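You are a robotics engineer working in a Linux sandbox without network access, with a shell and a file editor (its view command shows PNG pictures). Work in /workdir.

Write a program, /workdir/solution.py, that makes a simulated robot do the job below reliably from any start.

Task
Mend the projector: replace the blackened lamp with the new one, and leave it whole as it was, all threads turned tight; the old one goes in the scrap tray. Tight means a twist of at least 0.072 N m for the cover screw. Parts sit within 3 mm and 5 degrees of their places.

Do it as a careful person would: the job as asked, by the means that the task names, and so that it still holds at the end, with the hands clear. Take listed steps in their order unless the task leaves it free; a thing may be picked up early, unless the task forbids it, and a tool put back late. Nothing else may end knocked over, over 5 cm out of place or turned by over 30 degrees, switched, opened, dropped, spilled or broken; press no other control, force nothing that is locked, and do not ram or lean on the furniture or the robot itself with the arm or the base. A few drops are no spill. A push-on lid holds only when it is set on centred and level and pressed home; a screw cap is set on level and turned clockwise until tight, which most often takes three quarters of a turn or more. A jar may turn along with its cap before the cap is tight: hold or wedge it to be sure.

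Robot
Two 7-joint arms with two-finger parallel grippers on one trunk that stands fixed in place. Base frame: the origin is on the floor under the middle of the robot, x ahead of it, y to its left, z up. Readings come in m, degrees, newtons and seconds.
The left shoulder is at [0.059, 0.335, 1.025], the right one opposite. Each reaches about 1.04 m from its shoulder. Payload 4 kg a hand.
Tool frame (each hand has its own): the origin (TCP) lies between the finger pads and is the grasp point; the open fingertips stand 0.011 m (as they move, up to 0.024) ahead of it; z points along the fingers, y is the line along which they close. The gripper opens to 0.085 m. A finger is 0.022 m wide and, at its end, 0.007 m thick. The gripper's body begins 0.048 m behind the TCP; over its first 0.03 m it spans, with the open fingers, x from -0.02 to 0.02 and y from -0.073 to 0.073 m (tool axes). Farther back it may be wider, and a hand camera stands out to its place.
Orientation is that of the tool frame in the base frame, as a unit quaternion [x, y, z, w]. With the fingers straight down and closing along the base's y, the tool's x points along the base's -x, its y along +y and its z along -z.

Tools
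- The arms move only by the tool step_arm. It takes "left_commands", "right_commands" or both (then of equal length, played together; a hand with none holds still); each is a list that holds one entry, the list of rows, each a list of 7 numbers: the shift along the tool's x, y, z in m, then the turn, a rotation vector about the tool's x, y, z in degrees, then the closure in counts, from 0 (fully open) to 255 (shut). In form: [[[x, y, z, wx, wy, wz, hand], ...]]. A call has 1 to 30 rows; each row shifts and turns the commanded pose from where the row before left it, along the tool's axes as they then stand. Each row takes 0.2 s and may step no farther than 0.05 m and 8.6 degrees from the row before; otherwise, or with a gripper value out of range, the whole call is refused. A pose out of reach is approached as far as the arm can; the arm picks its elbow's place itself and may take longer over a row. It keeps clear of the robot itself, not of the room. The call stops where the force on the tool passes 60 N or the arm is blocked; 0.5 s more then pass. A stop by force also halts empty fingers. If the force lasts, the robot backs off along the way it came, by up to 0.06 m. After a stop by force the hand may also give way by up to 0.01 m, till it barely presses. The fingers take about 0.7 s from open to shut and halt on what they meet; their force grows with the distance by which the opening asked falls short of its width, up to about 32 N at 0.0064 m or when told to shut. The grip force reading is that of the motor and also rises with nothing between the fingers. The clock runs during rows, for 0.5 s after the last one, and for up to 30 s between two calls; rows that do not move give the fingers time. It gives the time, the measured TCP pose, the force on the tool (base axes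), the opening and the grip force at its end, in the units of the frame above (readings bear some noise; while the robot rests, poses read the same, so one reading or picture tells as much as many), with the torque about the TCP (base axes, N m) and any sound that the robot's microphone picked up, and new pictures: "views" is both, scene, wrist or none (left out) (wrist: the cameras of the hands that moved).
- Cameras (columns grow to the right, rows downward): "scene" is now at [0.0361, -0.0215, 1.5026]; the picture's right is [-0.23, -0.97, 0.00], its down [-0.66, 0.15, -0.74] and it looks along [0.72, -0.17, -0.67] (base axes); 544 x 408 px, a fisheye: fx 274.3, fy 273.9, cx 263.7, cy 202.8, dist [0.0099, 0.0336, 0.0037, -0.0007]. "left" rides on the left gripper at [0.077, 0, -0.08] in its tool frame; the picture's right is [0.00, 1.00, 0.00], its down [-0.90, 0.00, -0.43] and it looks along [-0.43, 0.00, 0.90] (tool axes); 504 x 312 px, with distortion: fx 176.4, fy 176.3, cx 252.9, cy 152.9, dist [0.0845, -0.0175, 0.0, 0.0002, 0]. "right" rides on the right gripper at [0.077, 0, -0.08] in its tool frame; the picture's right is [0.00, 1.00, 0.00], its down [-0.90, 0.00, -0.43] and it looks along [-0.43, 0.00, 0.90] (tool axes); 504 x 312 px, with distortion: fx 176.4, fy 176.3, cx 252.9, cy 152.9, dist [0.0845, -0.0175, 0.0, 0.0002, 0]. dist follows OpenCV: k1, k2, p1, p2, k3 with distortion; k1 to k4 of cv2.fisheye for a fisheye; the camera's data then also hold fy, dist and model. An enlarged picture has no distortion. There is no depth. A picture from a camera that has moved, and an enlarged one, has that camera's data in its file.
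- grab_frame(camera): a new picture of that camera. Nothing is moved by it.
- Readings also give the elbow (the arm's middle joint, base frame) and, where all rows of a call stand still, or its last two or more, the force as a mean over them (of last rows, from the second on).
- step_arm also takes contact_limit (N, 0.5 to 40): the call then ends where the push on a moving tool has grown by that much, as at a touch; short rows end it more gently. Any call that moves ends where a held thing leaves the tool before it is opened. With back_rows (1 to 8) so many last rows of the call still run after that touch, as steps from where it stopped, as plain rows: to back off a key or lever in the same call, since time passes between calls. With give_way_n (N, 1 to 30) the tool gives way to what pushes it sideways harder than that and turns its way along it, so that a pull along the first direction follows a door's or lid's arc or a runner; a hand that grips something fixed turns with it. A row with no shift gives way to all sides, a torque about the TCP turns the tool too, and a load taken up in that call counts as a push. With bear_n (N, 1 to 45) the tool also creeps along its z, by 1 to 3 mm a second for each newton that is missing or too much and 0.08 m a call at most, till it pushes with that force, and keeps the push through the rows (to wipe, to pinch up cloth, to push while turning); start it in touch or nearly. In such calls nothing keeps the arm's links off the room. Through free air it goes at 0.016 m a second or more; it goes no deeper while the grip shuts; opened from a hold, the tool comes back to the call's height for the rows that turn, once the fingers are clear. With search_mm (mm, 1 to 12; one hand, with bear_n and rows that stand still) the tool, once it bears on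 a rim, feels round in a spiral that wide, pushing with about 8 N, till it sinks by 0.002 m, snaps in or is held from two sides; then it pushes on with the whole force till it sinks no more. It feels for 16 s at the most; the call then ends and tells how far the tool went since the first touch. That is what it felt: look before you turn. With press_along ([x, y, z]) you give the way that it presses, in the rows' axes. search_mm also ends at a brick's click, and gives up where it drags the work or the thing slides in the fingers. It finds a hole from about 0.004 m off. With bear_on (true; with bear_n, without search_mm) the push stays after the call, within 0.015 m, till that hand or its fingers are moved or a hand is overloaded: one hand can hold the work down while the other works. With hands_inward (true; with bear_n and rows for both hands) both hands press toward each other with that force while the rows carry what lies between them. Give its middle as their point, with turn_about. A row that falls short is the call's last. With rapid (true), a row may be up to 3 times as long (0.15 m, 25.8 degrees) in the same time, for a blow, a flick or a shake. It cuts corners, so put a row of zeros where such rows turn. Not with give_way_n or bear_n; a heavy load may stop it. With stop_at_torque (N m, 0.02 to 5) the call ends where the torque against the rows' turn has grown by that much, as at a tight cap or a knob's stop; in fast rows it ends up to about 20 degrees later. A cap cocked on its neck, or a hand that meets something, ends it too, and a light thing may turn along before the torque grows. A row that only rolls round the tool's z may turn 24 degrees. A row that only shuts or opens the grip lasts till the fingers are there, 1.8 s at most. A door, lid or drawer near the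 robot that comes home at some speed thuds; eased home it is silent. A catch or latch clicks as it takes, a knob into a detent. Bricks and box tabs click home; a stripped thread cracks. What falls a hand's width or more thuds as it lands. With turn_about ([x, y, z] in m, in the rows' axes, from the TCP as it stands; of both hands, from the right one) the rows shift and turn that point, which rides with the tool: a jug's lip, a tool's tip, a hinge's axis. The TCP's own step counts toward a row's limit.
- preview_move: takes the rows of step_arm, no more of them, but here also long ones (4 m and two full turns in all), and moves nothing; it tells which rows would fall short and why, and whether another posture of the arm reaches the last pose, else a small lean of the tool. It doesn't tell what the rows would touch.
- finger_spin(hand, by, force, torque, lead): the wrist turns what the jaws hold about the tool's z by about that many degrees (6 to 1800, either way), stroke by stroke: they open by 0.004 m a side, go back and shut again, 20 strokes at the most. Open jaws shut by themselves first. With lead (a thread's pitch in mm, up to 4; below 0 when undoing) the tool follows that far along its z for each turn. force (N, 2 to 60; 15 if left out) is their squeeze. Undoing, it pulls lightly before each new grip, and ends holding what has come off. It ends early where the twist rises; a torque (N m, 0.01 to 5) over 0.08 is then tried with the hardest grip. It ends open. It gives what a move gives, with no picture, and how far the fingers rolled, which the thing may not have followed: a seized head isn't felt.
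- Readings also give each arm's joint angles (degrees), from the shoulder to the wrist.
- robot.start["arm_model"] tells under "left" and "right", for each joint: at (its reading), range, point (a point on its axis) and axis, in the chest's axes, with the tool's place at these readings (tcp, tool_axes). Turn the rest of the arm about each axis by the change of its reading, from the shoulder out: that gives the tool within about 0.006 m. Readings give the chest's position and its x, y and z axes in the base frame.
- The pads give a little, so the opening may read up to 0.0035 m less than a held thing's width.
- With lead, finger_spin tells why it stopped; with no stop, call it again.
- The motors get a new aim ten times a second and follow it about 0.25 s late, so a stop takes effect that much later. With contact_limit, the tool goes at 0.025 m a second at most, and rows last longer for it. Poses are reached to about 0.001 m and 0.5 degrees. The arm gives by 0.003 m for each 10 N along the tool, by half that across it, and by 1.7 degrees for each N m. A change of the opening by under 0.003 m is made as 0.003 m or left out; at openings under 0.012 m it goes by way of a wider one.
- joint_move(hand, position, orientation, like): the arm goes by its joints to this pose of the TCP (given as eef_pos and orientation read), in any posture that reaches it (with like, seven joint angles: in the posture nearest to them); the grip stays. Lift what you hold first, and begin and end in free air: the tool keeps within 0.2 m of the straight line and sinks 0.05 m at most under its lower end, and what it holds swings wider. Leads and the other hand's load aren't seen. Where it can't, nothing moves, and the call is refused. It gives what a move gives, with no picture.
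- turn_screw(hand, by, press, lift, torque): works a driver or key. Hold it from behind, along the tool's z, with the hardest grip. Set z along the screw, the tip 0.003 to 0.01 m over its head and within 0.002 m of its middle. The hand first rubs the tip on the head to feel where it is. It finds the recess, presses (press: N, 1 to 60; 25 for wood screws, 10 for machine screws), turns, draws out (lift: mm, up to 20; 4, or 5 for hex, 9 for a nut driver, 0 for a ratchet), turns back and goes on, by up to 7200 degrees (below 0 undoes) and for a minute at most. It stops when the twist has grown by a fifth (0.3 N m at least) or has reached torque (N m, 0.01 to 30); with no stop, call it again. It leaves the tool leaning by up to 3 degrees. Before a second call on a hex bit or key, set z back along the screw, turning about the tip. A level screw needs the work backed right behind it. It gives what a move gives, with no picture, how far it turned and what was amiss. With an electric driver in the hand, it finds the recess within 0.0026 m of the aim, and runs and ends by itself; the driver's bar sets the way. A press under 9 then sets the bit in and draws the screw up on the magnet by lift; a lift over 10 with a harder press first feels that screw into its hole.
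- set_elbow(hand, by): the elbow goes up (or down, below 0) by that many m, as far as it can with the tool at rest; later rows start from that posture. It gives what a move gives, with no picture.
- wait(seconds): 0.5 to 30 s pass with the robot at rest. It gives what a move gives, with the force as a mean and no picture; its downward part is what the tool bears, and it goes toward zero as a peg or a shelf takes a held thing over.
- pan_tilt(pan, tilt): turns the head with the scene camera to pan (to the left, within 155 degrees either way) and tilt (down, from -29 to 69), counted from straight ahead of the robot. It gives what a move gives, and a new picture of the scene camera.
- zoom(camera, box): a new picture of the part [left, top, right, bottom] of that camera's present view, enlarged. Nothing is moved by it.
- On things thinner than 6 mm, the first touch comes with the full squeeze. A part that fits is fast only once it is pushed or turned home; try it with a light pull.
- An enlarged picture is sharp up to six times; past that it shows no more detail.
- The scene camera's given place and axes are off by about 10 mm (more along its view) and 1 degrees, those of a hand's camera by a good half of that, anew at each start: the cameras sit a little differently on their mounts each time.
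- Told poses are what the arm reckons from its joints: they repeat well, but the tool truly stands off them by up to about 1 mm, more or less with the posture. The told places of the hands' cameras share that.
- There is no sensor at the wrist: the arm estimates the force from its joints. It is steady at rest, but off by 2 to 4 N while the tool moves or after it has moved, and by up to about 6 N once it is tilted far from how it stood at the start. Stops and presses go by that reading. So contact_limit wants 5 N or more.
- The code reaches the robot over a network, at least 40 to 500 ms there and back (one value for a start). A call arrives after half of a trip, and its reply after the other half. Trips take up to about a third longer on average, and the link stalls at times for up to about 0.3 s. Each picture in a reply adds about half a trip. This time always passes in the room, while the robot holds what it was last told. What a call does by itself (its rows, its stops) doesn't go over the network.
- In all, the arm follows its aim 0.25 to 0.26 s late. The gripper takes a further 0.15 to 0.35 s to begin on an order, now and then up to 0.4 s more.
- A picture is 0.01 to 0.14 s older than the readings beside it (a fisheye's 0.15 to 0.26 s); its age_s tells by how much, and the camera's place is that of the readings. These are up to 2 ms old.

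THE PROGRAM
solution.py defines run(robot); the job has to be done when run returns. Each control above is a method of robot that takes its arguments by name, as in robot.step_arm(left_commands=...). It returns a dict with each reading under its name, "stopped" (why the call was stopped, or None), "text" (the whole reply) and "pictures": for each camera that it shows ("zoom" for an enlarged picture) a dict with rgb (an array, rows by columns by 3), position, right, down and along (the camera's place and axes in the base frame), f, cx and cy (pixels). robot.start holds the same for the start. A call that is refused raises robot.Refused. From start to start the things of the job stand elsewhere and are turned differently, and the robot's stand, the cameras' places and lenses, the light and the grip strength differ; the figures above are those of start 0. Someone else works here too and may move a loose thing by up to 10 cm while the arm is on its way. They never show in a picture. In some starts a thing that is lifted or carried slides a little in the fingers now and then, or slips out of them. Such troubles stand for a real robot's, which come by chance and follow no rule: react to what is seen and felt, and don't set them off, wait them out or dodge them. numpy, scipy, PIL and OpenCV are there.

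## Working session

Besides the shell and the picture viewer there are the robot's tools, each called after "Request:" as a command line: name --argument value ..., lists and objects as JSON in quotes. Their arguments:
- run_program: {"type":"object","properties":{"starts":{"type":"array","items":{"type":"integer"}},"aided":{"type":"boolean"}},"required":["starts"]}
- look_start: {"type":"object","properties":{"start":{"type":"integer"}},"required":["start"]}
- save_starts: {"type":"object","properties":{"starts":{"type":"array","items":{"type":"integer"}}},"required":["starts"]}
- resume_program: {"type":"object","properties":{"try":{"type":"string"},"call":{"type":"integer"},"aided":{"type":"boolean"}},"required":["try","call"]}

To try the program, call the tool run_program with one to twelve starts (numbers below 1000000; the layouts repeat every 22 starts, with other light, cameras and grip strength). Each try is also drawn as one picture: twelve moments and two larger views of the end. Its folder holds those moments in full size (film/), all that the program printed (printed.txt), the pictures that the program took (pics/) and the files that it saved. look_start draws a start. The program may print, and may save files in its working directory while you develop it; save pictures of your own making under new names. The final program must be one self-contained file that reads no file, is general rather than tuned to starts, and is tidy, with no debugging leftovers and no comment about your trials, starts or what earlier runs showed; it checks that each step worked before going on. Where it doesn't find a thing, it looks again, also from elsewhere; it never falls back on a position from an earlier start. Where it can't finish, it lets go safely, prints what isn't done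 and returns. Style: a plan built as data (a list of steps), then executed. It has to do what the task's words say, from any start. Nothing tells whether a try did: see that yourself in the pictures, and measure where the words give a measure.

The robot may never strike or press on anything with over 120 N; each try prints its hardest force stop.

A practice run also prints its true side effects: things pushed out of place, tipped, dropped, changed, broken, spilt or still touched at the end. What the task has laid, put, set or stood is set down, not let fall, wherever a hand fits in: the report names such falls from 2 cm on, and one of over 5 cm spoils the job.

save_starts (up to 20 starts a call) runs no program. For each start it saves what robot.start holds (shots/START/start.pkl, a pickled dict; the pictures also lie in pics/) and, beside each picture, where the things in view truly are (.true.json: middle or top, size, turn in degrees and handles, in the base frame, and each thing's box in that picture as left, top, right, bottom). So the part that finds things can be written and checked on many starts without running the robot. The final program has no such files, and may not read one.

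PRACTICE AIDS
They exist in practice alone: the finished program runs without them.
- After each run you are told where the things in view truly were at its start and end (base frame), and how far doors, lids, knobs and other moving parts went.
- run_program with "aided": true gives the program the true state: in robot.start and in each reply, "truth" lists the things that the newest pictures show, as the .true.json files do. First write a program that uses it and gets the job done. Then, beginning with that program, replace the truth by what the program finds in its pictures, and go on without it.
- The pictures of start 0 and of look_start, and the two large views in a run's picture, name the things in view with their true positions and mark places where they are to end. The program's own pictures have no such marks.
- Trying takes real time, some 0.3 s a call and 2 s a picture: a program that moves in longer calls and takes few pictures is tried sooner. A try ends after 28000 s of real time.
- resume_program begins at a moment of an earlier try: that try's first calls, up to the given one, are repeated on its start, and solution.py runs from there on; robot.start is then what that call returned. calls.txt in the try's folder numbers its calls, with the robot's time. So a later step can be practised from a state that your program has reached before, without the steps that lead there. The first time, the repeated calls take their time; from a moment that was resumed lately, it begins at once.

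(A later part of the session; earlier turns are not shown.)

```bash
cd /workdir; cat src/40_bench*
```

```text
# ---------------------------------------------------------------------------------------------------- the bench

ROOMY = 0.02
WORK_AREA = 0.48  # round the projector; farther out there may be a wall
ROBOT_AREA = 0.4  # round the trunk
SCATTER = [0 * X, 0.15 * Y, -0.15 * Y, -0.15 * X, 0.15 * X, 0.3 * Y, -0.3 * Y]  # from where a screw was dropped
# Where the left hand overlooks the table, mirrored for the right one: heading, tilt, roll, x, y and height.
LOOKOUTS = [(10, 17, 0, 0.53, 0.2, 0.32), (-25, 25, 180, 0.585, 0.09, 0.35), (5, 25, 180, 0.637, 0.385, 0.35)]

Option = namedtuple("Option", "cost arm pose hold", defaults=[None] * 3)


class HeldFast(Trouble):
    """A part does not come away under a light pull."""


def cheapest(options, trouble):
    option = min(options, key=lambda option: option.cost, default=Option(np.inf))
    if option.cost == np.inf:
        raise Trouble(trouble)
    return option


def clearance(boxes, obstacles):
    """The least gap between two sets of boxes, up to ROOMY."""
    low, high = boxes.min(axis=1)[:, None], boxes.max(axis=1)[:, None]
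    apart = np.maximum(low - obstacles.max(axis=1), obstacles.min(axis=1) - high).max(axis=2)
    return min([ROOMY] + [gap_between(boxes[i], obstacles[k]) for i, k in np.argwhere(apart < ROOMY)])


class Bench:
    """Keeps track of where the things are, looks for them and carries them about."""

    def __init__(self, robot):
        self.head, self.arms = Head(robot), [Arm(robot, "left", 1), Arm(robot, "right", -1)]
        self.at_work = None
        self.table = 0.75  # a usual height, till the projector has been seen
        self.bad_spots = []  # where a part was to be set down, but no table was felt
        self.false_screws = []  # where a fallen screw seemed to lie, but the fingers found none
        lamp_stances = [resting(0.004, [0]), resting(0.014, range(0, 360, 20), 90)]
        self.projector = Part("projector", PROJECTOR, [resting(DECK_HEIGHT, ALL_ROUND)])
        self.leaflet = Part("leaflet", LEAFLET, [resting(0.137, ALL_ROUND, -60)])
        self.tray = Part("scrap tray", TRAY, [resting(0, HALF_ROUND)])
        self.driver = Part("screwdriver", DRIVER, [resting(0.0155, ALL_ROUND, 83.5)], BY_HANDLE, BY_HANDLE_ANYHOW)
        self.new_lamp = Part("new lamp", [*LAMP_ENDS, lathe(BULB, LIGHT)], lamp_stances, BY_BULB, BY_BASE)
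        self.old_lamp = Part("blackened lamp", [*LAMP_ENDS, lathe(BULB, DARK)], lamp_stances, BY_BULB, BY_BASE)
        self.shield = Part("heat shield", SHIELD, [resting(0.004, [0]), resting(0.022, range(0, 360, 20), 90)],
                           BY_SLEEVE)
        self.cover = Part("cover", COVER, [resting(0.009, HALF_ROUND)], BY_SIDES)
        self.pegs = Part("pair of pegs", PEGS, [resting(0.02, ALL_ROUND)])
        self.fitted = [self.old_lamp, self.shield, self.cover]
        self.parts = [self.projector, self.leaflet, self.tray, self.driver, self.new_lamp, self.pegs, *self.fitted]
        self.screws = [Screw(Socket(self.projector, MM * np.array([*post, 0]) + COVER_TOP * Z, THREAD_LENGTH),
                             Socket(self.pegs, MM * np.array([*spot, 0]), 0)) for post, spot in zip(POSTS, PEG_SPOTS)]

    # Going about.

    def rest(self, arm):
        if arm.is_tangled():
            arm.turn_joints(EASY_JOINTS)
        arm.travel(arm.chain.pose(EASY_JOINTS), self.table + 0.25)

    def make_way(self):
        if self.at_work:
            self.rest(self.at_work)
        self.at_work = None

    def go(self, arm, pose):
        """One arm works at a time: the other one first goes out of its way."""
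        if self.at_work is not arm or arm.is_tangled():
            self.make_way()
        self.at_work = arm
        arm.travel(pose, self.carrying_height(arm, pose) if arm.held else self.table + 0.25)
        arm.raise_elbow()

    def carrying_height(self, arm, goal):
        """What is carried may slip, so it is lifted no higher than it takes to pass well over the other things."""
        boxes = np.vstack([[shape.box for shape in HAND + fingers(arm.hold.width)], arm.held.boxes(arm.grip)])
        obstacles = self.obstacles() + 0.01 * Z
        for height in self.table + np.arange(0.14, 0.29, 0.02):
            start, end, full_turns = arm.way_across(goal, height)
            if all(clearance(apply(pose, boxes), obstacles) >= ROOMY for pose in line(start, end, 0.03, full_turns)):
                break
        return height

    def recover(self):
        """After a mishap: open an empty hand and lift it straight up, clear of everything."""
        for arm in self.arms:
            if not arm.held:
                arm.open_to(min(arm.opening + 0.012, FULL_OPENING))
            if arm.pose[2, 3] < self.table + 0.24:
                arm.feel_to(shifted(arm.pose, 0.03 * Z), limit=20)
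                arm.move(arm.drawn_in(shifted(arm.pose, (self.table + 0.25 - arm.pose[2, 3]) * Z)))
            if not arm.held:
                arm.open_to(FULL_OPENING)

    def holder(self, part):
        return next((arm for arm in self.arms if arm.held is part), None)

    def usable_arms(self):
        return [arm for arm in self.arms if arm.held] or self.arms

    def known(self, *but):
        return [part for part in self.parts if part.pose is not None and part not in but]

    def obstacles(self, *but):
        """Boxes round the things.  A hand comes from above, so the room under an overhang is no use to it."""
        boxes = np.reshape([box for part in self.known(*but) for box in part.boxes(part.pose)], (-1, 8, 3))
        boxes[np.ptp(boxes[:, ::2, 2], axis=1) < 0.1 * MM, ::2, 2] = self.table - 0.01
        return boxes

    def middle_of_work(self):
        return np.array([0.68, 0, self.table] if self.projector.pose is None
                        else [*self.projector.centre[:2], self.table])

    def effort(self, arm, pose, opening, obstacles, least_gap=0.003, rise=HOVER):
        """What it costs to bring the hand down to the pose: infinity where that is out of reach or too tight."""
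        strain = arm.strain(pose) + arm.strain(shifted(pose, rise * Z))
        if strain == np.inf:
            return np.inf
        boxes = apply(pose, [shape.box for shape in HAND + fingers(opening)])
        astray = (abs(boxes[..., 1]) > 0.5) & (level_distance(boxes, self.middle_of_work()) > WORK_AREA + 0.14)
        if boxes[..., 2].min() < self.table or astray.any() or (arm.side * boxes[..., 1]).min() < -0.26:
            return np.inf
        gap = min(clearance(boxes, obstacles), boxes[:len(HAND), :, 2].min() - self.table - 0.008)
        return strain + 3 * (1 - gap / ROOMY) if gap > least_gap else np.inf

    def grip_effort(self, arm, pose, hold, obstacles):
        return self.effort(arm, shifted(pose, hold.touch * Z), hold.opening, obstacles, hold.least_gap)

    # Finding things.

    def note(self, part, pose):
        if part is self.cover and pose[:3, 0] @ self.projector.pose[:3, 0] < 0:
            pose = pose @ turn(180 * Z)  # it looks the same from both ends
        part.pose = pose
        if part is self.projector:
            self.table = pose[2, 3] - DECK_HEIGHT
            for inner in self.fitted:
                inner.pose = pose
        for screw in self.screws:
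            if screw.socket and screw.socket.thing is part:
                screw.pose = pose @ screw.socket.places[0]

    def note_table(self, height):
        """Take the table's height from a touch, which is surer than a match."""
        for thing in (self.pegs, self.projector):
            thing.give = 0
            self.note(thing, shifted(thing.pose, (height + (thing.stances[0].pose - thing.pose)[2, 3]) * Z))

    def marks(self, part, close):
        """The shapes by which the part is known, from close by or from afar."""
        if part is self.pegs:
            holes = [hole for screw, hole in zip(self.screws, PEG_HOLES) if screw.socket is not screw.peg]
            return PEG_TOPS + holes + (BOARD_CORNER if close else PEGS + BOARD)
        if part is not self.projector:
            return part.shapes
        return (DECK if close else PROJECTOR) + (COVER if self.cover in self.fitted else [])

    def what_hides(self, part):
        but = [part, self.tray, *([self.cover] if part is self.projector and self.cover in self.fitted else [])]
        return [(other.shapes, other.pose) for other in self.known(*but)]

    def with_what_hides(self, view, part):
        """Tell the view what is in its way.  A screw is only believed where nothing else might look like one."""
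        if part in self.screws:
            for other in self.known(self.projector, self.leaflet, self.tray, self.pegs, *self.fitted):
                view.overlook(other.shapes, other.pose, 0.002)
            for screw in self.screws:
                for socket in (screw.hole, screw.peg):
                    view.overlook(SCREW[:1] if socket is screw.socket else MOUTH, socket.mouth, 0.0015)
            for pose in self.false_screws:
                view.overlook(SCREW, pose, 0)
        else:
            view.in_the_way += self.what_hides(part)
            view.in_the_way += [(arm.held.shapes, arm.pose @ arm.grip) for arm in self.arms if arm.held]
        return view

    def viewpoint(self, part, pose, point, away, slants):
        """The easiest hand pose for a clear look at a point of the part, from that far and at one of the slants."""
        obstacles, hiding, options = self.obstacles(), self.what_hides(part), []
        away = max(away, 0.21) if self.holder(self.driver) else away
        for arm, heading, slant in product(self.usable_arms(), ALL_ROUND, slants):
            eye, hand = point - away * pointing(heading, slant)[:3, 2], pointing(heading, slant + 10, 180)
            hand = shifted(hand, eye - apply(hand, arm.mount[:3, 3]))
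            cost = self.effort(arm, hand, FULL_OPENING, obstacles, 0.01, 0) + slants.index(slant)
            if cost < np.inf and not (arm.held and clearance(arm.held.boxes(hand @ arm.grip), obstacles) < 0.01):
                cost += 2 * distance(arm.pose[:3, 3], eye) + abs(arm.posture(hand).twist - arm.twist) / 180
                options.append(Option(cost + 6 * (1 - part.share_in_sight(pose, eye, hiding)), arm, hand))
        return cheapest(options, f"no hand can look at the {part.name}")

    def floor_under(self, point):
        """The point, lowered onto the top of whatever is under it."""
        things = [(part.shapes, part.pose) for part in self.known(self.leaflet, self.tray)] + [(BOARD, self.pegs.pose)]
        tops = [pose[2, 3] + shape.box[-1, 2] for shapes, pose in things if is_upright(pose) for shape in shapes
                if all(abs(apply(inverse(pose), point) - shape.box.mean(axis=0))[:2] < np.ptp(shape.box, 0)[:2] / 2)]
        return np.array([*point[:2], max([self.table] + tops)])

    def appearances(self, part, pose):
        """Pairs of shapes and poses: the ways in which the part may look, if it is about where that pose has it."""
        middle = apply(pose, part.middle)
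        if part in self.screws:
            spot = self.floor_under(middle)
            looks = [(SCREW_SIDE, part.ON_ITS_SIDE), (SCREW_UNDERSIDE, part.ON_ITS_HEAD), (SCREW_TOP, part.ON_ITS_TIP)]
            if any(level_distance(socket.mouth[:3, 3], spot) < 0.006 for socket in (part.hole, part.peg)):
                looks[-1] = SCREW_TOP, part.LEANING_IN_A_HOLE
            return [(shapes, part.places([spot], stance, stance.turns)) for shapes, stance in looks]
        poses = [turned_about(pose, middle, angle * Z) for angle in ([0] if part.is_round(pose) else [0, -7, 7])]
        poses += [] if is_upright(part.stances[-1].pose) else part.poses_at([*middle[:2], self.table])
        return [(self.marks(part, True), poses)]

    def examine(self, arm, part, guess, roughly=False):
        """Match the part in an enlarged picture of where it is thought to be."""
        middle, radius = apply(guess, part.middle), part.radius
        doubt = min(0.045, 2 * radius) if roughly else min(0.02, radius)
        if part is self.projector:
            middle, radius = apply(guess, 0.04 * Z), 0.06
        view = self.with_what_hides(arm.look(middle, radius + 0.6 * doubt), part)
        return best(locate(view, shapes, poses, doubt, part.slack) for shapes, poses in self.appearances(part, guess))

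    def believe(self, part, match):
        """Note the match if it is good enough, and tell whether it is."""
        if match.score > part.least_match:
            self.note(part, match.pose)
            part.clarity = match.score
        return match.score > part.least_match

    def verify(self, part, guesses):
        """Take a hand's camera close to each of the guesses, till one of them proves to be the part."""
        found = []
        for guess in guesses:
            if best(found).score > SURE_MATCH:
                break
            try:
                _, arm, pose, _ = self.viewpoint(part, guess, apply(guess, part.middle), *part.outlook)
            except Trouble:
                continue
            self.go(arm, pose)
            found.append(self.examine(arm, part, self.examine(arm, part, guess, roughly=True).pose))
        return self.believe(part, best(found))

    def lookouts(self, arm):
        return [shifted(pointing(heading * arm.side, tilt, roll), (x, y * arm.side, self.table + height))
                for heading, tilt, roll, x, y, height in LOOKOUTS]

    def overviews(self):
        """Sets of pictures of the table: first from the head, then from the hands, the nearest lookout first."""
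        self.make_way()
        yield self.head.overview(self.middle_of_work())
        stops = [(arm, pose) for arm in self.usable_arms() for pose in self.lookouts(arm)]
        for arm, pose in sorted(stops, key=lambda stop: distance(stop[1][:3, 3], self.middle_of_work())):
            self.go(arm, pose)
            yield arm.overview()

    def sight(self, part, views):
        radius = WORK_AREA + (0.3 if self.projector.pose is None else 0)
        views = [self.with_what_hides(view, part) for view in views]
        found = sightings(views, part, self.marks(part, False), self.middle_of_work(), radius)
        return [match for match in found if level_distance(match.pose[:3, 3], 0) > ROBOT_AREA]

    def floor_along(self, view, pixel):
        """Where the line of sight through the pixel comes down, or None if that is hidden or far off."""
        ray = view.ray(pixel)
        for height in self.table + np.arange(0.15, 0, -0.004) if ray[2] < -0.4 else ():
            point = view.eye + ray * (height - view.eye[2]) / ray[2]
            floor = self.floor_under(point)
            if height < floor[2] + 0.006:
                return floor if in_sight(view.eye, floor[None], view.in_the_way)[0] else None
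        return None

    def specks_near(self, screw):
        """From afar a screw is a mere speck.  Gives lists of its likely poses, looking ever farther round."""
        tried = []
        for shift in SCATTER:
            spot, found = self.floor_under(screw.lost_at + shift), []
            try:
                _, arm, pose, _ = self.viewpoint(screw, frame(spot), spot, 0.24, (15, 0, 30))
            except Trouble:
                continue
            self.go(arm, pose)
            for view in arm.overview()[:-1]:
                for merit, pixel in specks(self.with_what_hides(view, screw), round(BY_HEAD.width * view.scale(spot))):
                    point = self.floor_along(view, pixel)
                    if merit and point is not None:
                        found.append((merit - 0.5 * level_distance(point, spot), point))
            fresh = len(tried)
            for _, point in sorted(found, key=lambda pair: -pair[0]):
                if len(tried) < fresh + 8 and all(level_distance(point, other) > 0.01 for other in tried):
                    tried.append(point)
            yield screw.places(tried[fresh:], screw.ON_ITS_SIDE, [0])

    def search(self, part):
        rounds = self.specks_near(part) if part in self.screws else (
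            [match.pose for match in self.sight(part, views)[:3] if match.score > FAIR_MATCH]
            for views in self.overviews())
        if not any(self.verify(part, guesses) for guesses in rounds):
            raise Trouble(f"found no {part.name}")

    def find(self, part):
        """A part that has got lost may have dropped back to where it came from, into its seat, or on the table."""
        if part.pose is None and not self.holder(part):
            likely = []
            if part.lost_at is not None:
                likely = [pose for pose in (part.origin, self.projector.pose)
                          if level_distance(apply(pose, part.middle), part.lost_at) < 0.03]
                likely += part.places([[*part.lost_at[:2], self.table]], part.stances[0], [yaw_of(part.origin)])
            if not self.verify(part, likely):
                self.search(part)

    def confirm(self, arm, part):
        """Make sure of where the part is: someone may have moved it."""
        if not (self.believe(part, self.examine(arm, part, part.pose)) or self.verify(part, [part.pose])):
            self.search(part)

    def approach(self, thing, plan, lookout):
        """Go and look at the thing from the lookout for the planned option; plan anew if it is elsewhere."""
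        for _ in range(4):
            option, expected = plan(), thing.pose
            self.go(option.arm, lookout(option))
            self.confirm(option.arm, thing)
            if is_near(expected, thing.pose, 0.012, 10):
                self.go(option.arm, lookout(option))
                return option._replace(pose=thing.pose @ inverse(expected) @ option.pose)
        raise Trouble(f"the {thing.name} is not where it was seen")

    def free_places(self, part, stance, yaws):
        """Poses of the part near the projector where the table or the board is bare all under it, best first."""
        def has_room(place):
            cells = (np.vstack(part.boxes(place)) + apply(place, part.middle) - 2 * spots[0, 0]) / (2 * cell)
            return pick_up_pixels(room, cells[:, 0] + 1j * cells[:, 1]).min() > part.radius / 2

        cell, centre, found = 0.005, self.middle_of_work(), []
        spots = spots_round(centre, WORK_AREA + 0.07, cell)
        self.make_way()
        self.head.face(centre)
        view = self.head.look(centre, WORK_AREA + 0.1)
        away = {thing: level_distance(spots, thing.centre) - thing.radius for thing in self.known(self.leaflet)}
        room = cell * np.max([bare_room(view, spots, (away[thing] > 0) & (away[thing] < 0.05))
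                              for thing in (self.projector, self.tray, self.driver) if thing in away], axis=0)
        apart = np.min([gaps for thing, gaps in away.items() if thing is not part]
                       + [level_distance(spots, bad) - 0.03 for bad in self.bad_spots], axis=0)
        out = level_distance(spots, centre)
        merit = np.minimum(room, 0.08) + 0.5 * np.minimum(apart, 0.14) - 0.1 * out
        for arm in self.usable_arms():
            left = (out < WORK_AREA) & (np.minimum(room, apart) > 0.04)
            left &= abs(level_distance(spots, arm.shoulder) - 0.56) < 0.14
            for _ in range(8):
                if left.any():
                    found.append((merit[left].max(), spots[left][merit[left].argmax()]))
                    left &= level_distance(spots, found[-1][1]) > 0.04
        found.sort(key=lambda pair: -pair[0])
        return list(filter(has_room, part.places([spot for _, spot in found], stance, yaws)))

    # Carrying things.  A place is a pose of the part, relative to an anchor, or in the base frame without one.

    def choose_place(self, arm, part, hold, grip, anchor, places):
        base = np.eye(4) if anchor is None else anchor.pose
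        obstacles = self.obstacles(part, self.tray, *(self.fitted if anchor is self.projector else []))
        options = [Option(self.grip_effort(arm, base @ place @ inverse(grip), hold, obstacles) + rank / len(places),
                          arm, base @ place) for rank, place in enumerate(places)]
        return min(options, key=lambda option: option.cost, default=Option(np.inf))

    def choose_grasp(self, part, pose, anchor, places, arms=None):
        """The easiest way to take the part from the pose to one of the places.  Other holds are a last resort."""
        obstacles = self.obstacles(part)
        options = [Option(10 * rank + cost + self.grip_effort(arm, hand, hold, obstacles), arm, hand, hold)
                   for rank, hold in enumerate(part.holds[:1] if is_upright(pose) else part.holds)
                   for cost, hand in part.grasps(pose, hold) for arm in arms or self.arms]
        chosen, tried = Option(np.inf), 0
        for cost, arm, hand, hold in sorted(options, key=lambda option: option.cost):
            if cost >= chosen.cost or tried > 20:
                break
            cost += self.choose_place(arm, part, hold, part.grip_in(hand, pose), anchor, places).cost
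            tried += cost < np.inf
            if cost < chosen.cost:
                chosen = Option(cost, arm, hand, hold)
        return chosen

    def can_carry(self, part, anchor, places):
        arm = self.holder(part)
        if arm:
            return self.choose_place(arm, part, arm.hold, arm.grip, anchor, places).cost < np.inf
        return self.choose_grasp(part, part.pose, anchor, places).cost < np.inf

    def seize(self, part, anchor, places, arms=None):
        """Close the fingers on the part, with a grip that suits one of the places.  Returns the arm and the hold."""
        def plan():
            return cheapest([self.choose_grasp(part, part.pose, anchor, places or [part.pose], arms)],
                            f"no hand can take the {part.name} to its place")

        self.find(part)
        _, arm, grasp, hold = self.approach(self.projector if part in self.fitted else part, plan,
                                            lambda option: shifted(option.pose, HOVER * Z))
        arm.open_to(hold.opening)
        arm.move(shifted(grasp, 0.05 * Z))
        if arm.feel_to(shifted(grasp, 0.004 * Z)) and not arm.is_at(grasp, 0.008, 2):
            raise Trouble(f"something is in the way of the fingers at the {part.name}")
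        for higher in (0, 0.002, 0.004):  # the fingers may close on the holder that the part lies in
            arm.open_to(hold.opening)
            arm.settle(shifted(grasp, higher * Z))
            arm.open_to(0)
            if arm.opening < hold.width + 0.004:
                break
        if not -0.005 < arm.opening - hold.width < 0.004:
            raise Trouble(f"the fingers did not get the {part.name}")
        return arm, hold

    def take(self, part, anchor, places, arms=None):
        """Pick the part up, unless it is in a hand already, and return the arm."""
        if self.holder(part):
            return self.holder(part)
        arm, hold = self.seize(part, anchor, places, arms)
        grasp, fitted = arm.pose, self.fitted
        arm.held, arm.hold, arm.grip = part, hold, part.grip_in(grasp, part.pose)
        part.origin, part.pose = part.pose, None
        self.fitted = [inner for inner in fitted if inner is not part]
        if arm.feel_to(shifted(grasp, 0.025 * Z), 0.003, 14 if part is self.cover else 30):
            arm.held, part.pose, self.fitted = None, part.origin, fitted
            arm.feel_to(grasp)
            raise HeldFast(f"the {part.name} is still held fast")
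        arm.move(shifted(grasp, HOVER * Z))
        return arm

    def put(self, arm, anchor, places):
        """Set the held part down on the best of the places, let go and look whether it is there."""
        part = arm.held

        def plan():
            return cheapest([self.choose_place(arm, part, arm.hold, arm.grip, anchor, places)],
                            f"no place for the {part.name}")

        def hand_at(place, lift):
            return shifted(place @ inverse(arm.grip), lift * Z)

        def beside(option):
            hand = hand_at(option.pose, HOVER + part.radius - 0.02)
            return arm.drawn_in(shifted(hand, -1.2 * part.radius * unit(hand[:3, 0] * [1, 1, 0])))

        arm.check_grip()
        if anchor is None:
            place = plan().pose
            self.go(arm, hand_at(place, HOVER))
        else:
            place = self.approach(anchor, plan, beside).pose
        arm.move(hand_at(place, HOVER))
        arm.check_grip()
        arm.move(hand_at(place, HOVER))
        touched = arm.feel_to(hand_at(place, 0.022))
        if not touched:
            arm.settle(hand_at(place, 0.018))
        pressing = arm.pressing(10)
        touched = touched or arm.touch_down(0.033)
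        if anchor is self.projector:
            self.push_home(arm, place, pressing)
        elif not touched or arm.holds_over(place, 0.012):
            self.bad_spots.append(place[:3, 3])
            raise Trouble(f"the {part.name} does not rest on the table")
        self.let_go(arm)
        if anchor is self.projector:
            self.check_seat(arm, part)
        else:
            self.confirm(arm, part)

    def let_go(self, arm):
        part = arm.give_up()
        part.pose = arm.pose @ arm.grip
        if is_upright(part.pose):
            part.pose = turned_about(part.pose, part.pose[:3, 3], swing_between(part.pose[:3, 2], Z))
        arm.release(arm.hold)

    def push_home(self, arm, seat, pressing):
        """Press the held part down; if it then stands on the rim, feel it into its seat."""
        arm.play(arm.still() * 4, **pressing)
        if arm.holds_over(seat, 0.003) and arm.height_over(seat) < 0.018:
            arm.play(arm.still() * 3, search_mm=4, **pressing)
        if arm.holds_over(seat, 0.003):
            raise Trouble(f"the {arm.held.name} does not go into its seat")

    def check_seat(self, arm, part):
        """Look whether the part stands in its seat, and not higher up."""
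        others = self.fitted
        self.fitted = others + [part]
        self.confirm(arm, self.projector)
        view = self.with_what_hides(arm.look(part.centre, part.radius + 0.012), part)
        match = best(fit([view], part.shapes, shifted(part.pose, lift * Z), freedom((0.5, 0.5, 1), (0, 0, 0)))
                     for lift in (0, 0.006, 0.013))
        if match.score < FAIR_MATCH or match.pose[2, 3] - part.pose[2, 3] > 0.004:
            self.fitted, part.pose = others, None if match.score < FAIR_MATCH else match.pose
            raise Trouble(f"the {part.name} is not in its seat")

    def carry(self, part, anchor, places):
        self.put(self.take(part, anchor, places), anchor, places)
```

```bash
cd /workdir; sed -n 1,270p src/50_job*
```

```text
# ---------------------------------------------------------------------------------------------------- the job

LOOSEN, TIGHTEN = 1, -1  # the way a screw turns, seen from above
# The driver is set on a little short of a screw's slots, and turned into them and on.  A part of that turn is enough
# to free a tight screw, and to take a snug one well past the twist asked for.
LEAD, FULL_TURN, ENOUGH_TURN = 10, 45, 24
STROKE, RISE_PER_STROKE = 270, 0.000525  # with the fingers
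UPRIGHT_REACH, LONGEST_SLIDE = 0.68, 0.15  # from a shoulder to a screw; of the projector on the table
# Where a screw is tried, in millimetres from where the hole was seen, till it goes in.
TRIALS = [(0, 0, 0)] + [(1.8 * np.cos(at), 1.8 * np.sin(at), 0) for at in np.radians([0, 180, 60, 240, 120, 300])]
# The driver can only be picked up from the side.  With its tip on a bare spot of the board it is then swivelled in
# the fingers, till it points nearly along them and its tip just shows to the camera.
WORKING_SLANT, STEEPEST_SLANT = -10, 69  # beyond the latter, the camera would meet the board under an upright driver
SWIVEL_SPOTS = MM * np.array([(x, -135, -12) for x in (-175, -125, -75, -25)])


def slant_of(grip):
    """How far the held driver points away from the fingers' direction, towards the hand's camera."""
    return np.degrees(np.arctan2(-grip[0, 2], -grip[2, 2]))


def swivelled(grip, by):
    return turned_about(grip, apply(grip, BY_HANDLE.height * Z), by * Y)


def standing(grip, point, heading):
    """The pose of a hand whose driver stands upright on the point, with the camera towards the heading."""
    hand = pointing(heading, 0, 180)
    hand = turn(swing_between(hand[:3, :3] @ grip[:3, 2], Z)) @ hand
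    return shifted(hand, point - apply(hand, grip[:3, 3]))


def short_of(hand):
    """Where the hand has a clear look at a screw's place, before it goes there."""
    return shifted(hand, 0.03 * (Z - unit(hand[:3, 0] * [1, 1, 0])))


class Job(Bench):
    def __init__(self, robot):
        super().__init__(robot)
        self.driver_home = self.side_grip = None  # where the driver was found, and how it was first gripped there
        self.slid = np.zeros(3)  # how far the projector has been slid
        self.bit = 0  # from a screw's slots to the heading of a hand whose driver fits them

    def hole_of(self, screw):
        return screw.hole.mouth[:3, 3]

    def nearest_arm(self, point):
        return min(self.arms, key=lambda arm: level_distance(point, arm.shoulder))

    # The steps of the plan.

    def get_ready(self):
        self.withdraw()
        for arm in self.arms:
            elsewhere = self.lookouts(arm)
            while not arm.calibrate():
                if not elsewhere:
                    raise Trouble(f"the {arm.name} camera does not show its fingers clearly")
                self.go(arm, elsewhere.pop(0))

    def survey(self):
        self.mind_the_leaflet()
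        self.search(self.projector)
        self.make_way()
        self.head.calibrate(self.marks(self.projector, False), self.projector.pose)
        self.mind_the_leaflet()
        for part in (self.tray, self.driver, self.new_lamp, self.pegs):
            self.search(part)

    def bring_projector_near(self):
        """A screw can only be turned from straight above: slide the projector if one is too far out for that."""
        def reach(pull):
            return max(level_distance(self.hole_of(screw) + pull, shoulder) for screw in self.screws)

        def option(pull):
            room = min(clearance(self.projector.boxes(shifted(self.projector.pose, share * pull)), obstacles)
                       for share in (0.5, 1))
            return Option(np.linalg.norm(pull) - room if room > 0.004 else np.inf, pose=pull)

        shoulder = self.nearest_arm(self.pegs.centre).shoulder  # of the arm that gets at the driver
        if reach(0) > UPRIGHT_REACH + 0.012:
            obstacles = np.vstack([self.obstacles(self.projector, *self.fitted), [apply(self.pegs.pose, BOARD[0].box)]])
            pulls = [pull for pull in spots_round(0, LONGEST_SLIDE, 0.01).reshape(-1, 3) if reach(pull) < UPRIGHT_REACH]
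            self.slide_projector(cheapest(map(option, pulls), "no room to slide the projector").pose)

    def slide_projector_back(self):
        if np.linalg.norm(self.slid) > 0.025:
            self.slide_projector(-self.slid)

    def stand_ready(self, name):
        """See to it that the part stands upright, where a hand can take it to its seat."""
        part = getattr(self, name)
        for _ in range(4):
            self.find(part)
            upright = is_upright(part.origin if self.holder(part) else part.pose)
            if upright and self.can_carry(part, self.projector, self.seats(part)):
                return
            self.move_to_free_spot(part)
        raise Trouble(f"the {part.name} cannot be stood up within reach")

    def drive_screws(self, way):
        """Turn both screws with the driver, till their slots are seen to have gone round far enough."""
        for screw in self.screws:
            for _ in range(5):
                if way * screw.driven < ENOUGH_TURN:
                    self.drive(self.ready_driver(), screw, way)
            if way * screw.driven < ENOUGH_TURN:
                raise Trouble("the driver does not turn the screw")

    def undo_screw(self, number):
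        height = 0
        for _ in range(4):
            strokes = max(round((THREAD_LENGTH - height) / RISE_PER_STROKE), 1) + 1
            height, kept_hold = self.spin(self.screws[number], LOOSEN, [STROKE] * strokes)
            if (kept_hold and height > 0.85 * THREAD_LENGTH) or height < -THREAD_LENGTH:
                return
        raise Trouble("the screw does not come up")

    def park_screw(self, number):
        screw = self.screws[number]
        try:
            self.move_screw(screw, screw.peg)
        except HeldFast:
            self.recover()
            self.spin(screw, LOOSEN, [STROKE] * 4)
            raise

    def set_aside(self, name):
        part = getattr(self, name)
        self.find(part)
        if self.holder(part) or level_distance(part.centre, self.projector.pose[:3, 3]) < 0.05:
            yaws = yaw_of(self.projector.pose) + np.array([0, 30, -30, 60, -60])
            self.carry(part, None, self.free_places(part, part.stances[0], yaws))

    def scrap_old_lamp(self):
        lamp, spots = self.old_lamp, [0 * X, 0.025 * X, -0.025 * X]
        self.find(lamp)
        if not self.is_in_tray(lamp):
            standing = is_upright(lamp.origin if self.holder(lamp) else lamp.pose)
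            self.carry(lamp, self.tray, lamp.places(spots, lamp.stances[0 if standing else 1], ALL_ROUND))
        if not self.is_in_tray(lamp):
            raise Trouble("the blackened lamp is not in the tray")

    def fit_part(self, name):
        part = getattr(self, name)
        if part not in self.fitted:
            self.stand_ready(name)
            self.carry(part, self.projector, self.seats(part))

    def run_screw_in(self, number):
        """Put the screw in its hole and spin it in, till it is down and the fingers slip on it."""
        screw = self.screws[number]
        self.move_screw(screw, screw.hole)
        for strokes in (7, 3, 3, 3):
            height = self.spin(screw, TIGHTEN, [STROKE] * strokes)[0]
            self.check_socket(self.look_into(screw.hole), screw)
            if height < 0.0008:
                before = self.slots_of(screw)
                kept_hold = self.spin(screw, TIGHTEN, [225])[1]
                if kept_hold and abs(wrapped(self.slots_of(screw) - before, 90)) < 12:
                    return
        raise Trouble("the screw does not go down")

    def withdraw(self):
        for arm in self.arms:
            self.rest(arm)
        self.at_work = None

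    def put_away(self):
        self.put_driver_back()
        for arm in self.arms:
            if arm.held in self.screws:
                self.move_screw(arm.held, arm.held.peg)
            elif arm.held:
                self.move_to_free_spot(arm.held)

    def empty_hands(self):
        """The last resort: lower what is held to where it came from, or else straight down, and let go."""
        for arm in self.arms:
            if arm.held and arm.touch_down(arm.pose[2, 3] - self.table):
                self.let_go(arm)

    # The loose parts.

    def mind_the_leaflet(self):
        """Note where the leaflet stands, if there is one: it is in the way, and it has pictures of the parts."""
        self.leaflet.pose = None
        match = best(self.sight(self.leaflet, next(self.overviews())))
        if match.score > SURE_MATCH:
            self.leaflet.pose = match.pose

    def slide_projector(self, by):
        """Hold it by its screwed-on cover, and move it along the table."""
        arm, hold = self.seize(self.cover, None, [], [self.nearest_arm(self.cover.centre - self.slid)])
        start = arm.pose
        arm.feel_to(shifted(start, by), 0.004, 25)
        moved = (arm.pose - start)[:3, 3] * [1, 1, 0]
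        self.slid += moved
        self.note(self.projector, shifted(self.projector.pose, moved))
        arm.release(hold)
        self.confirm(arm, self.projector)
        if distance(moved, by) > 0.01:
            raise Trouble("the projector does not slide")

    def seats(self, part):
        return [turn(yaw * Z) for yaw in ([0] if part is self.cover else ALL_ROUND)]

    def is_in_tray(self, part):
        return part.pose is not None and all(abs(apply(inverse(self.tray.pose), part.centre)) < (0.06, 0.04, 0.04))

    def move_to_free_spot(self, part):
        """Stand the part on a free spot; if no grip allows that, lay it there so that the next grip will."""
        def upright(place):
            return part.places([[*apply(place, part.middle)[:2], self.table]], part.stances[0], EVERY_WAY)

        places = self.free_places(part, part.stances[0], EVERY_WAY)
        if self.can_carry(part, None, places):
            self.carry(part, None, places)
        else:
            self.carry(part, None, self.halfway_places(part, part.stances[-1], upright))

    def halfway_places(self, part, stance, goals, let_go_in=None):
        """Free places to lay the part, from which a new grip can take it on; goals gives the poses to go on to.
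        It may be let go in another stance, from which it topples into the first."""
        change = inverse(stance.pose) @ (let_go_in or stance).pose
        onward = [(self.choose_grasp(part, place, None, goals(place)).cost, place @ change)
                  for place in self.free_places(part, stance, EVERY_WAY)]
        for most in (2, 4, 8, 16):
            places = [place for cost, place in onward if cost < most]
            if self.can_carry(part, None, places):
                break
        return places

    # The screwdriver.

    def ready_driver(self):
        """Get the driver into a hand, pointing along its fingers, and return the arm."""
        arm = self.holder(self.driver)
        if not arm or arm.hold is not BY_HANDLE:
            self.put_driver_back()
            self.find(self.new_lamp)
            if level_distance(self.new_lamp.centre, apply(self.driver.pose, BY_HANDLE.height * Z)) < 0.08:
                self.move_to_free_spot(self.new_lamp)
            arm = self.take(self.driver, None, [], [self.nearest_arm(self.pegs.centre)])
            self.driver_home, self.side_grip = self.driver.origin, arm.grip
        self.swivel_driver(arm, WORKING_SLANT)
        return arm

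    def swivel_driver(self, arm, slant):
        """Press the driver's tip on the board, and swing the hand about the handle till it has that slant."""
        def hands(spot, heading, veer, count):
            for share in np.linspace(0, 1, count):
                grip = swivelled(arm.grip, share * by)
                hand = standing(grip, spot, heading + share * veer)
                yield turned_about(hand, spot, max(slant_of(grip) - STEEPEST_SLANT, 0) * hand[:3, 1])

        def option(way):
            efforts = (self.effort(arm, hand, arm.hold.width, obstacles, rise=0.02) for hand in hands(*way, 3))
            return Option(sum(efforts) + abs(way[2]) / 40, arm, way)

        for _ in range(3):
            arm.check_grip()
            by, obstacles = slant - slant_of(arm.grip), self.obstacles()
            if abs(by) < 7:
                return
            ways = product(apply(self.pegs.pose, SWIVEL_SPOTS), ALL_ROUND, (0, 40, -40, 80, -80))
            course = list(hands(*cheapest(map(option, ways), "no room to swivel the screwdriver").pose, 26))
```

```bash
cd /workdir; sed -n 270,530p src/50_job*; cat src/60_plan*
```

```text
            course = list(hands(*cheapest(map(option, ways), "no room to swivel the screwdriver").pose, 26))
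            self.go(arm, shifted(course[0], 0.02 * Z))
            force = arm.lift + 0.6 * arm.squeeze
            if not arm.touch_down(0.04):
                raise Trouble("the screwdriver's tip does not meet the board")
            arm.play(arm.still() * 4, **arm.pressing(force - arm.lift))
            for first in range(0, 25, 5):
                sunk = (arm.pose - course[first])[2, 3] * Z
                arm.play(arm.rows(shifted(hand, sunk) for hand in course[first + 1:first + 6]),
                         **arm.pressing(force - arm.lift))
            arm.grip = swivelled(arm.grip, by)
            arm.move(shifted(arm.pose, 0.03 * Z))
        raise Trouble("the screwdriver does not swivel in the fingers")

    def put_driver_back(self):
        """Lay it where it was found; if it has swung in the fingers, one end may have to touch down first."""
        home, arm = self.driver_home, self.holder(self.driver)
        if home is not None:
            handle, across = apply(home, BY_HANDLE.height * Z), unit(np.cross(home[:3, 2], Z))
            places = [turned_about(home, handle, tilt * across) for tilt in (0, 6, -6, 12, 18)]
            if arm and not self.can_carry(self.driver, None, places):
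                self.swivel_driver(arm, slant_of(self.side_grip))
            self.find(self.driver)
            if not self.can_carry(self.driver, None, places):
                stopover = self.halfway_places(self.driver, self.driver.stances[0], lambda _: places)
                self.carry(self.driver, None, stopover)
            self.carry(self.driver, None, places)
            self.driver_home = None

    def drive(self, arm, screw, way):
        """Set the upright driver on the screw, feel its tip into the recess and turn it; then see what that did."""
        wanted = way * FULL_TURN - self.turn_seen(screw, way)
        before, head, angle = screw.driven, self.hole_of(screw) + HEAD_HEIGHT * Z, wanted + way * LEAD
        if way * before >= ENOUGH_TURN:
            return
        easiest = arm.bearing_to(head) - angle / 2
        start = easiest + wrapped(yaw_of(self.projector.pose) + screw.slots + self.bit - way * LEAD - easiest, 90)
        self.go(arm, standing(arm.grip, head + 0.03 * Z, start))
        arm.check_grip()
        arm.move(standing(arm.grip, head + 0.008 * Z, start))
        arm.settle(standing(arm.grip, head + 0.004 * Z, start))
        pressing = arm.pressing(10)
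        arm.touch_down(0.012, 5)
        arm.play(arm.still() * 3, search_mm=3, **pressing)
        axis = (head + apply(arm.pose, arm.grip[:3, 3])) / 2
        arm.play(arm.rows(arc(arm.pose, axis, angle, 2.5)), **pressing)
        arm.play(arm.rows(arc(arm.pose, axis, -way * 5, 2.5)))
        arm.feel_to(shifted(arm.pose, 0.012 * Z), 0.002, 30)
        arm.move(shifted(arm.pose, 0.02 * Z))
        self.bit += wanted - (self.turn_seen(screw, way) - before)

    # The screws.

    def see(self, arm, shapes, pose, turns=(0,)):
        """The match for something as small as a screw's head, within a few millimetres of the pose."""
        slack = freedom((1, 1, 0), (0, 0, 4 if len(turns) > 1 else 0))
        return locate(arm.look(pose[:3, 3], 0.01), shapes, [pose @ turn(angle * Z) for angle in turns], 0.003,
                      lambda _: slack)

    def look_into(self, socket):
        """Take a hand's camera straight over the socket, and return the arm."""
        def plan():
            return self.viewpoint(socket.thing, socket.thing.pose, socket.mouth[:3, 3], *FROM_ABOVE)

        return self.approach(socket.thing, plan, lambda option: option.pose).arm

    def check_socket(self, arm, screw):
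        """Look whether the screw stands upright in its socket, and exactly where."""
        match = self.see(arm, HEAD_TOP, screw.pose)
        if match.score < CLEAR_MATCH:
            screw.lost_at, screw.socket, screw.pose = screw.centre, None, None
            raise Trouble("the screw is not in its hole")
        screw.pose = match.pose

    def find_screw(self, screw):
        """A screw that has got lost may have dropped into one of its sockets, or anywhere round about."""
        for socket in (screw.hole, screw.peg):
            if screw.pose is None and not self.holder(screw):
                if level_distance(socket.mouth[:3, 3], screw.lost_at) < 0.03:
                    match = self.see(self.look_into(socket), HEAD_TOP, socket.thing.pose @ socket.places[0])
                    if match.score > CLEAR_MATCH:
                        screw.socket, screw.pose = socket, match.pose
        if screw.pose is None and not self.holder(screw):
            self.search(screw)

    def take_screw(self, screw, anchor, places):
        """Pinch the screw by its head, unless it is in a hand already, and return the arm."""
        def plan():
            return cheapest([self.choose_grasp(screw, screw.pose, anchor, places)],
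                            "no hand can take the screw to its place")

        if self.holder(screw):
            return self.holder(screw)
        socket = screw.socket
        _, arm, grasp, _ = self.approach(socket.thing if socket else screw, plan, lambda at: short_of(at.pose))
        if socket:
            expected = screw.centre
            self.check_socket(arm, screw)
            grasp = shifted(grasp, screw.centre - expected)
        # The height is felt: beside the screw, or on its head where a peg is too narrow for the open fingers.
        felt = HEAD_HEIGHT if socket is screw.peg else -SHANK_LENGTH * (not socket and is_upright(screw.pose))
        arm.open_to(BY_HEAD.opening * (felt <= 0))
        arm.move(shifted(grasp, 0.015 * Z))
        arm.settle(shifted(grasp, 0.009 * Z))
        if not arm.touch_down(0.025) or not arm.is_at(shifted(grasp, felt * Z), 0.003, 3):
            raise Trouble("the fingertips do not come down at the screw")
        higher = (arm.pose - grasp)[2, 3] - felt
        if felt > 0:
            arm.move(shifted(arm.pose, 0.003 * Z))
            arm.open_to(BY_HEAD.opening + 0.002)
        if felt:
            arm.settle(shifted(grasp, (higher + 0.4 * MM) * Z))
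        arm.open_to(0)
        if not 0.006 < arm.opening < BY_HEAD.opening - 0.002:
            if not socket and screw.clarity < SURE_MATCH:
                self.false_screws.append(screw.pose)
            raise Trouble("the fingers did not get the screw")
        grasp, grip = arm.pose, screw.grip_in(arm.pose, shifted(screw.pose, higher * Z))
        if socket is screw.hole:
            self.note_table(self.table + higher)
        arm.held, arm.hold, arm.grip = screw, BY_HEAD, shifted(grip, -grip[1, 3] * Y)
        screw.origin, screw.pose, screw.socket = screw.pose, None, None
        if arm.feel_to(shifted(grasp, 0.012 * (Z + screw.origin[:3, 2] * [1, 1, 0])), 0.002, 8):
            arm.held, screw.pose, screw.socket = None, screw.origin, socket
            arm.feel_to(grasp)
            raise HeldFast("the screw is still held fast")
        return arm

    def let_screw_go(self, arm):
        """Open the fingers, and draw back to where the camera sees the place."""
        hand, screw = arm.pose, arm.give_up()
        arm.open_to(BY_HEAD.opening + 0.002)
        arm.feel_to(shifted(hand, 0.01 * Z), 0.002)
        arm.move(short_of(hand))
        arm.open_to(FULL_OPENING)
        return screw

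    def insert_screw(self, arm, socket):
        """Lower the held screw into the socket; where it meets the rim, try a little to the side."""
        def plan():
            return cheapest([self.choose_place(arm, arm.held, BY_HEAD, arm.grip, socket.thing, socket.places)],
                            "no way to bring the screw to its place")

        place = self.approach(socket.thing, plan, lambda option: short_of(option.pose @ inverse(arm.grip))).pose
        mouth = self.see(arm, MOUTH, socket.mouth)
        if mouth.score > SURE_MATCH:
            place = shifted(place, (mouth.pose - socket.mouth)[:3, 3])
        hand = shifted(place @ inverse(arm.grip), (0.009 - socket.rise) * Z)
        arm.move(shifted(hand, 0.006 * Z))
        for trial in TRIALS:
            arm.settle(shifted(hand, MM * apply(turn(bearing(hand[:3, 0]) * Z), trial)))
            arm.touch_down(0.018)
            if arm.height_over(place) + socket.rise < 0.0044:
                break
            arm.move(shifted(arm.pose, 0.004 * Z))
        else:
            raise Trouble("the screw does not go into its hole")
        self.let_screw_go(arm).socket = socket
        self.confirm(arm, socket.thing)

    def lay_screw(self, screw):
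        """Lay the screw down anew, so that the next grip can stand it in its peg."""
        goals = [self.pegs.pose @ place for place in screw.peg.places]
        on_its_head = screw.is_round(screw.origin if self.holder(screw) else screw.pose)
        places = self.halfway_places(screw, screw.ON_ITS_SIDE, lambda _: goals, screw.TOPPLING if on_its_head else None)
        if not self.can_carry(screw, None, places):
            places = self.free_places(screw, screw.ON_ITS_HEAD if on_its_head else screw.ON_ITS_SIDE, EVERY_WAY)
        arm = self.take_screw(screw, None, places)
        place = cheapest([self.choose_place(arm, screw, BY_HEAD, arm.grip, None, places)], "no place for the screw")
        self.go(arm, shifted(place.pose @ inverse(arm.grip), 0.025 * Z))
        if not arm.touch_down(0.05):
            self.bad_spots.append(place.pose[:3, 3])
            raise Trouble("the screw does not rest on the table")
        self.let_screw_go(arm)

    def move_screw(self, screw, goal):
        """Bring the screw into the goal socket.  One that has fallen over is first stood in its peg."""
        for _ in range(6):
            self.find_screw(screw)
            if screw.socket is goal:
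                return
            socket = goal if is_upright(screw.origin if self.holder(screw) else screw.pose) else screw.peg
            if screw.socket or self.can_carry(screw, socket.thing, socket.places):
                arm = self.take_screw(screw, socket.thing, socket.places)
                self.insert_screw(arm, socket)
                self.check_socket(self.at_work, screw)
            else:
                self.lay_screw(screw)
        raise Trouble("the screw cannot be stood up")

    def slots_of(self, screw):
        """Look into the screw's head, and return the bearing of its slots."""
        match = self.see(self.look_into(screw.hole), CROSS, screw.hole.mouth, range(0, 90, 6))
        if match.score < 0.3:
            raise Trouble("the slots of the screw cannot be made out")
        return yaw_of(inverse(self.projector.pose) @ match.pose)

    def turn_seen(self, screw, way):
        """Look how far the screw has been turned since the fingers last spun it."""
        before, screw.slots = screw.slots, self.slots_of(screw)
        if before is not None:
            screw.driven += way * (wrapped(way * (screw.slots - before) - 30, 90) + 30)
        return screw.driven

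    def spin(self, screw, way, strokes):
        """Turn the screw with the fingertips.  Returns its height over its seat, and whether they kept hold of it."""
        def plan():
            hole, options = self.hole_of(screw), []
            for arm, tilt in product(self.arms, np.arange(0, 12, 0.5)):
                hand = pointing(arm.bearing_to(hole), tilt, 180)
                hand = shifted(hand, hole - fingertips_ahead(0) * hand[:3, 2])
                options.append(Option(arm.strain(hand) + arm.strain(shifted(hand, 0.012 * Z)) + 5 * tilt, arm, hand))
            return cheapest(options, "no hand reaches the screw")

        def feel(pose):
            """The height at which the shut fingertips touch something near the pose."""
            arm.open_to(0)
            arm.move(shifted(pose, 0.013 * Z))
            if not arm.touch_down(0.025):
                raise Trouble("the cover is not where it was seen")
            touched = arm.pose[2, 3]
            arm.move(shifted(pose, 0.013 * Z))
            return touched

        _, arm, hand, _ = self.approach(self.projector, plan, lambda at: at.arm.drawn_in(shifted(at.pose, 0.035 * Z)))
        top = feel(shifted(hand, 0.021 * unit(apply(self.projector.pose, COVER_TOP * Z) - self.hole_of(screw))))
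        arm.move(shifted(hand, 0.013 * Z))
        if screw.seated is None:
            screw.seated = feel(hand) - top
        screw.slots, screw.driven = None, 0
        over_cover = 0.0009 - 0.005 * np.hypot(*hand[:2, 2])
        grasp = shifted(hand, (top + over_cover - hand[2, 3]) * Z) @ turn(way * STROKE / 2 * Z)
        arm.open_to(0.017)
        arm.roll_to(grasp, way)
        arm.feel_to(shifted(grasp, MM * Z), 0.002)
        arm.settle(grasp)
        for angle in strokes:
            arm.open_to(0)
            if arm.opening > 0.003:
                arm.roll_to(grasp @ turn(-way * angle * Z), -way)
            kept_hold = arm.opening > 0.003
            arm.open_to(0.017)
            arm.roll_to(grasp, way)
            if not kept_hold:
                break
        arm.move(shifted(grasp, 0.012 * Z))
        arm.roll_to(hand, -way)
        height = feel(hand) - top - screw.seated
        arm.move(arm.drawn_in(shifted(hand, 0.035 * Z)))
        arm.open_to(FULL_OPENING)
        return height, kept_hold


# ---------------------------------------------------------------------------------------------------- the plan

Step = namedtuple("Step", "task action arguments")
ATTEMPTS = 4

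PLAN = [
    Step("set up the hand cameras", Job.get_ready, ()),
    Step("find the projector, the scrap tray, the screwdriver, the new lamp and the pegs", Job.survey, ()),
    Step("slide the projector within reach", Job.bring_projector_near, ()),
    Step("stand the new lamp within reach", Job.stand_ready, ("new_lamp",)),
    Step("break the cover screws loose", Job.drive_screws, (LOOSEN,)),
    Step("lay the screwdriver down", Job.put_driver_back, ()),
    Step("undo the first screw", Job.undo_screw, (0,)),
    Step("stand the first screw in its peg", Job.park_screw, (0,)),
    Step("undo the second screw", Job.undo_screw, (1,)),
    Step("stand the second screw in its peg", Job.park_screw, (1,)),
    Step("take the cover off", Job.set_aside, ("cover",)),
    Step("take the heat shield off", Job.set_aside, ("shield",)),
    Step("put the blackened lamp in the scrap tray", Job.scrap_old_lamp, ()),
    Step("fit the new lamp", Job.fit_part, ("new_lamp",)),
    Step("put the heat shield back", Job.fit_part, ("shield",)),
    Step("put the cover back", Job.fit_part, ("cover",)),
    Step("put the first screw back and run it in", Job.run_screw_in, (0,)),
    Step("put the second screw back and run it in", Job.run_screw_in, (1,)),
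    Step("tighten the cover screws", Job.drive_screws, (TIGHTEN,)),
    Step("put the screwdriver back", Job.put_driver_back, ()),
    Step("slide the projector back to its place", Job.slide_projector_back, ()),
    Step("take the hands clear", Job.withdraw, ()),
]

RETREAT = [
    Step("lift the hands", Job.recover, ()),
    Step("put away what is held", Job.put_away, ()),
    Step("empty the hands", Job.empty_hands, ()),
    Step("take the hands clear", Job.withdraw, ()),
]


def perform(job, step, refused):
    """Carry the step out, beginning it anew after a mishap, and tell whether it got done."""
    trouble = None
    for _ in range(ATTEMPTS):
        try:
            if trouble:
                job.recover()
            step.action(job, *step.arguments)
            return True
        except (Trouble, refused) as mishap:
            trouble = mishap
    print(f"Could not {step.task}: {trouble}.")
    return False


def run(robot):
    job = Job(robot)
    for number, step in enumerate(PLAN):
        if not perform(job, step, robot.Refused):
            for measure in RETREAT:
                perform(job, measure, robot.Refused)
            print("Not done: " + "; ".join(left.task for left in PLAN[number:-1]) + ".")
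            return
    print("The projector is mended.")
```

```bash
cd /workdir; grep -n "def " src_old_067/50_job.py; awk '/# The screwdriver/,/# The screws/' src_old_067/50_job.py; sed -n 1,40p src_old_067/50_job.py
```

```text
24:def short_of(hand):
30:    def __init__(self, robot):
34:    def hole_of(self, screw):
39:    def get_ready(self):
48:    def survey(self):
57:    def bring_projector_near(self):
73:    def stand_ready(self, name):
84:    def drive_screws(self, way):
98:    def undo_screw(self, number):
107:    def park_screw(self, number):
116:    def set_aside(self, name):
123:    def scrap_old_lamp(self):
132:    def fit_part(self, name):
138:    def run_screw_in(self, number):
152:    def withdraw(self):
157:    def put_away(self):
165:    def empty_hands(self):
173:    def mind_the_leaflet(self):
180:    def seats(self, part):
183:    def is_in_tray(self, part):
186:    def move_to_free_spot(self, part):
188:        def upright(place):
197:    def halfway_places(self, part, stance, goals, let_go_in=None):
209:    def take_driver(self):
220:    def put_driver_back(self):
234:    def see(self, arm, shapes, pose, turns=(0,)):
240:    def look_into(self, socket):
242:        def plan():
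247:    def check_socket(self, arm, screw):
255:    def find_screw(self, screw):
266:    def take_screw(self, screw, anchor, places):
268:        def plan():
306:    def let_screw_go(self, arm):
315:    def insert_screw(self, arm, socket):
317:        def plan():
338:    def lay_screw(self, screw):
353:    def move_screw(self, screw, goal):
368:    def slots_of(self, screw):
375:    def is_driven(self, screw, way):
382:    def spin(self, screw, way, strokes):
384:        def plan():
392:        def feel(pose):
430:    def driver_over(self, arm, screw, heading, lift):
436:    def short_of_cover(self, arm, heading):
442:    def swing_room(self, arm, screw, gateway, entry):
444:        def is_clear(heading):
460:    def best_swing(self, arm, screw, way, lead):
478:    def drive(self, arm, screw, way, lead):
480:        def go_round(heading):


# ---------------------------------------------------------------------------------------------------- the job

LOOSEN, TIGHTEN = 1, -1  # the way a screw turns, seen from above
BIT_OFFSET = -11.5  # from a screw's slots to the heading of a hand whose driver fits them
LEADS = (10, 22, 10, 34, 10)  # round by round, the driver is set on this far short of the slots and turned into them
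ENOUGH_TURN = 24  # with the driver: this frees a tight screw, and takes a snug one well past the twist asked for
STROKE, RISE_PER_STROKE = 270, 0.000525  # with the fingers
UPRIGHT_REACH, LONGEST_SLIDE = 0.69, 0.035  # from a shoulder to a screw; of the projector on the table
# Where a screw is tried, in millimetres from where the hole was seen, till it goes in.
TRIALS = [(0, 0, 0)] + [(1.8 * np.cos(at), 1.8 * np.sin(at), 0) for at in np.radians([0, 180, 60, 240, 120, 300])]
# The driver's tip is rubbed over a screw's head in this spiral, in millimetres, till it drops into the recess.
RUB = [(reach * np.cos(at), 0.6 * reach * np.sin(at), 0)
       for reach, at in zip(np.interp(range(26), (0, 16, 21, 24), (0.5, 2.2, 2.2, 0)), 0.9 * np.arange(26))]
# The driver is gripped from the side, so the hand has to swing round the screw.  It sets out from one of these
# postures: to pass on the arm's outside, on its inside, or straight ahead, with the elbow out and the wrist bent back.
GATEWAYS = [(-4, 20, 1, 89, -38, 66, -90), (35, 20, 2, 90, 37, 64, 92), (-32, 45, -94, 99, -108, -64, -54)]

# The hand comes over the screw with the entry heading, goes round to the start, and swings through the angle.
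Swing = namedtuple("Swing", "merit gateway entry start angle")


def short_of(hand):
    """Where the hand has a clear look at a screw's place, before it goes there."""
    return shifted(hand, 0.03 * (Z - unit(hand[:3, 0] * [1, 1, 0])))


class Job(Bench):
    def __init__(self, robot):
        super().__init__(robot)
        self.driver_home = None

    def hole_of(self, screw):
        return screw.hole.mouth[:3, 3]

    # The steps of the plan.

    def get_ready(self):
        self.withdraw()
```

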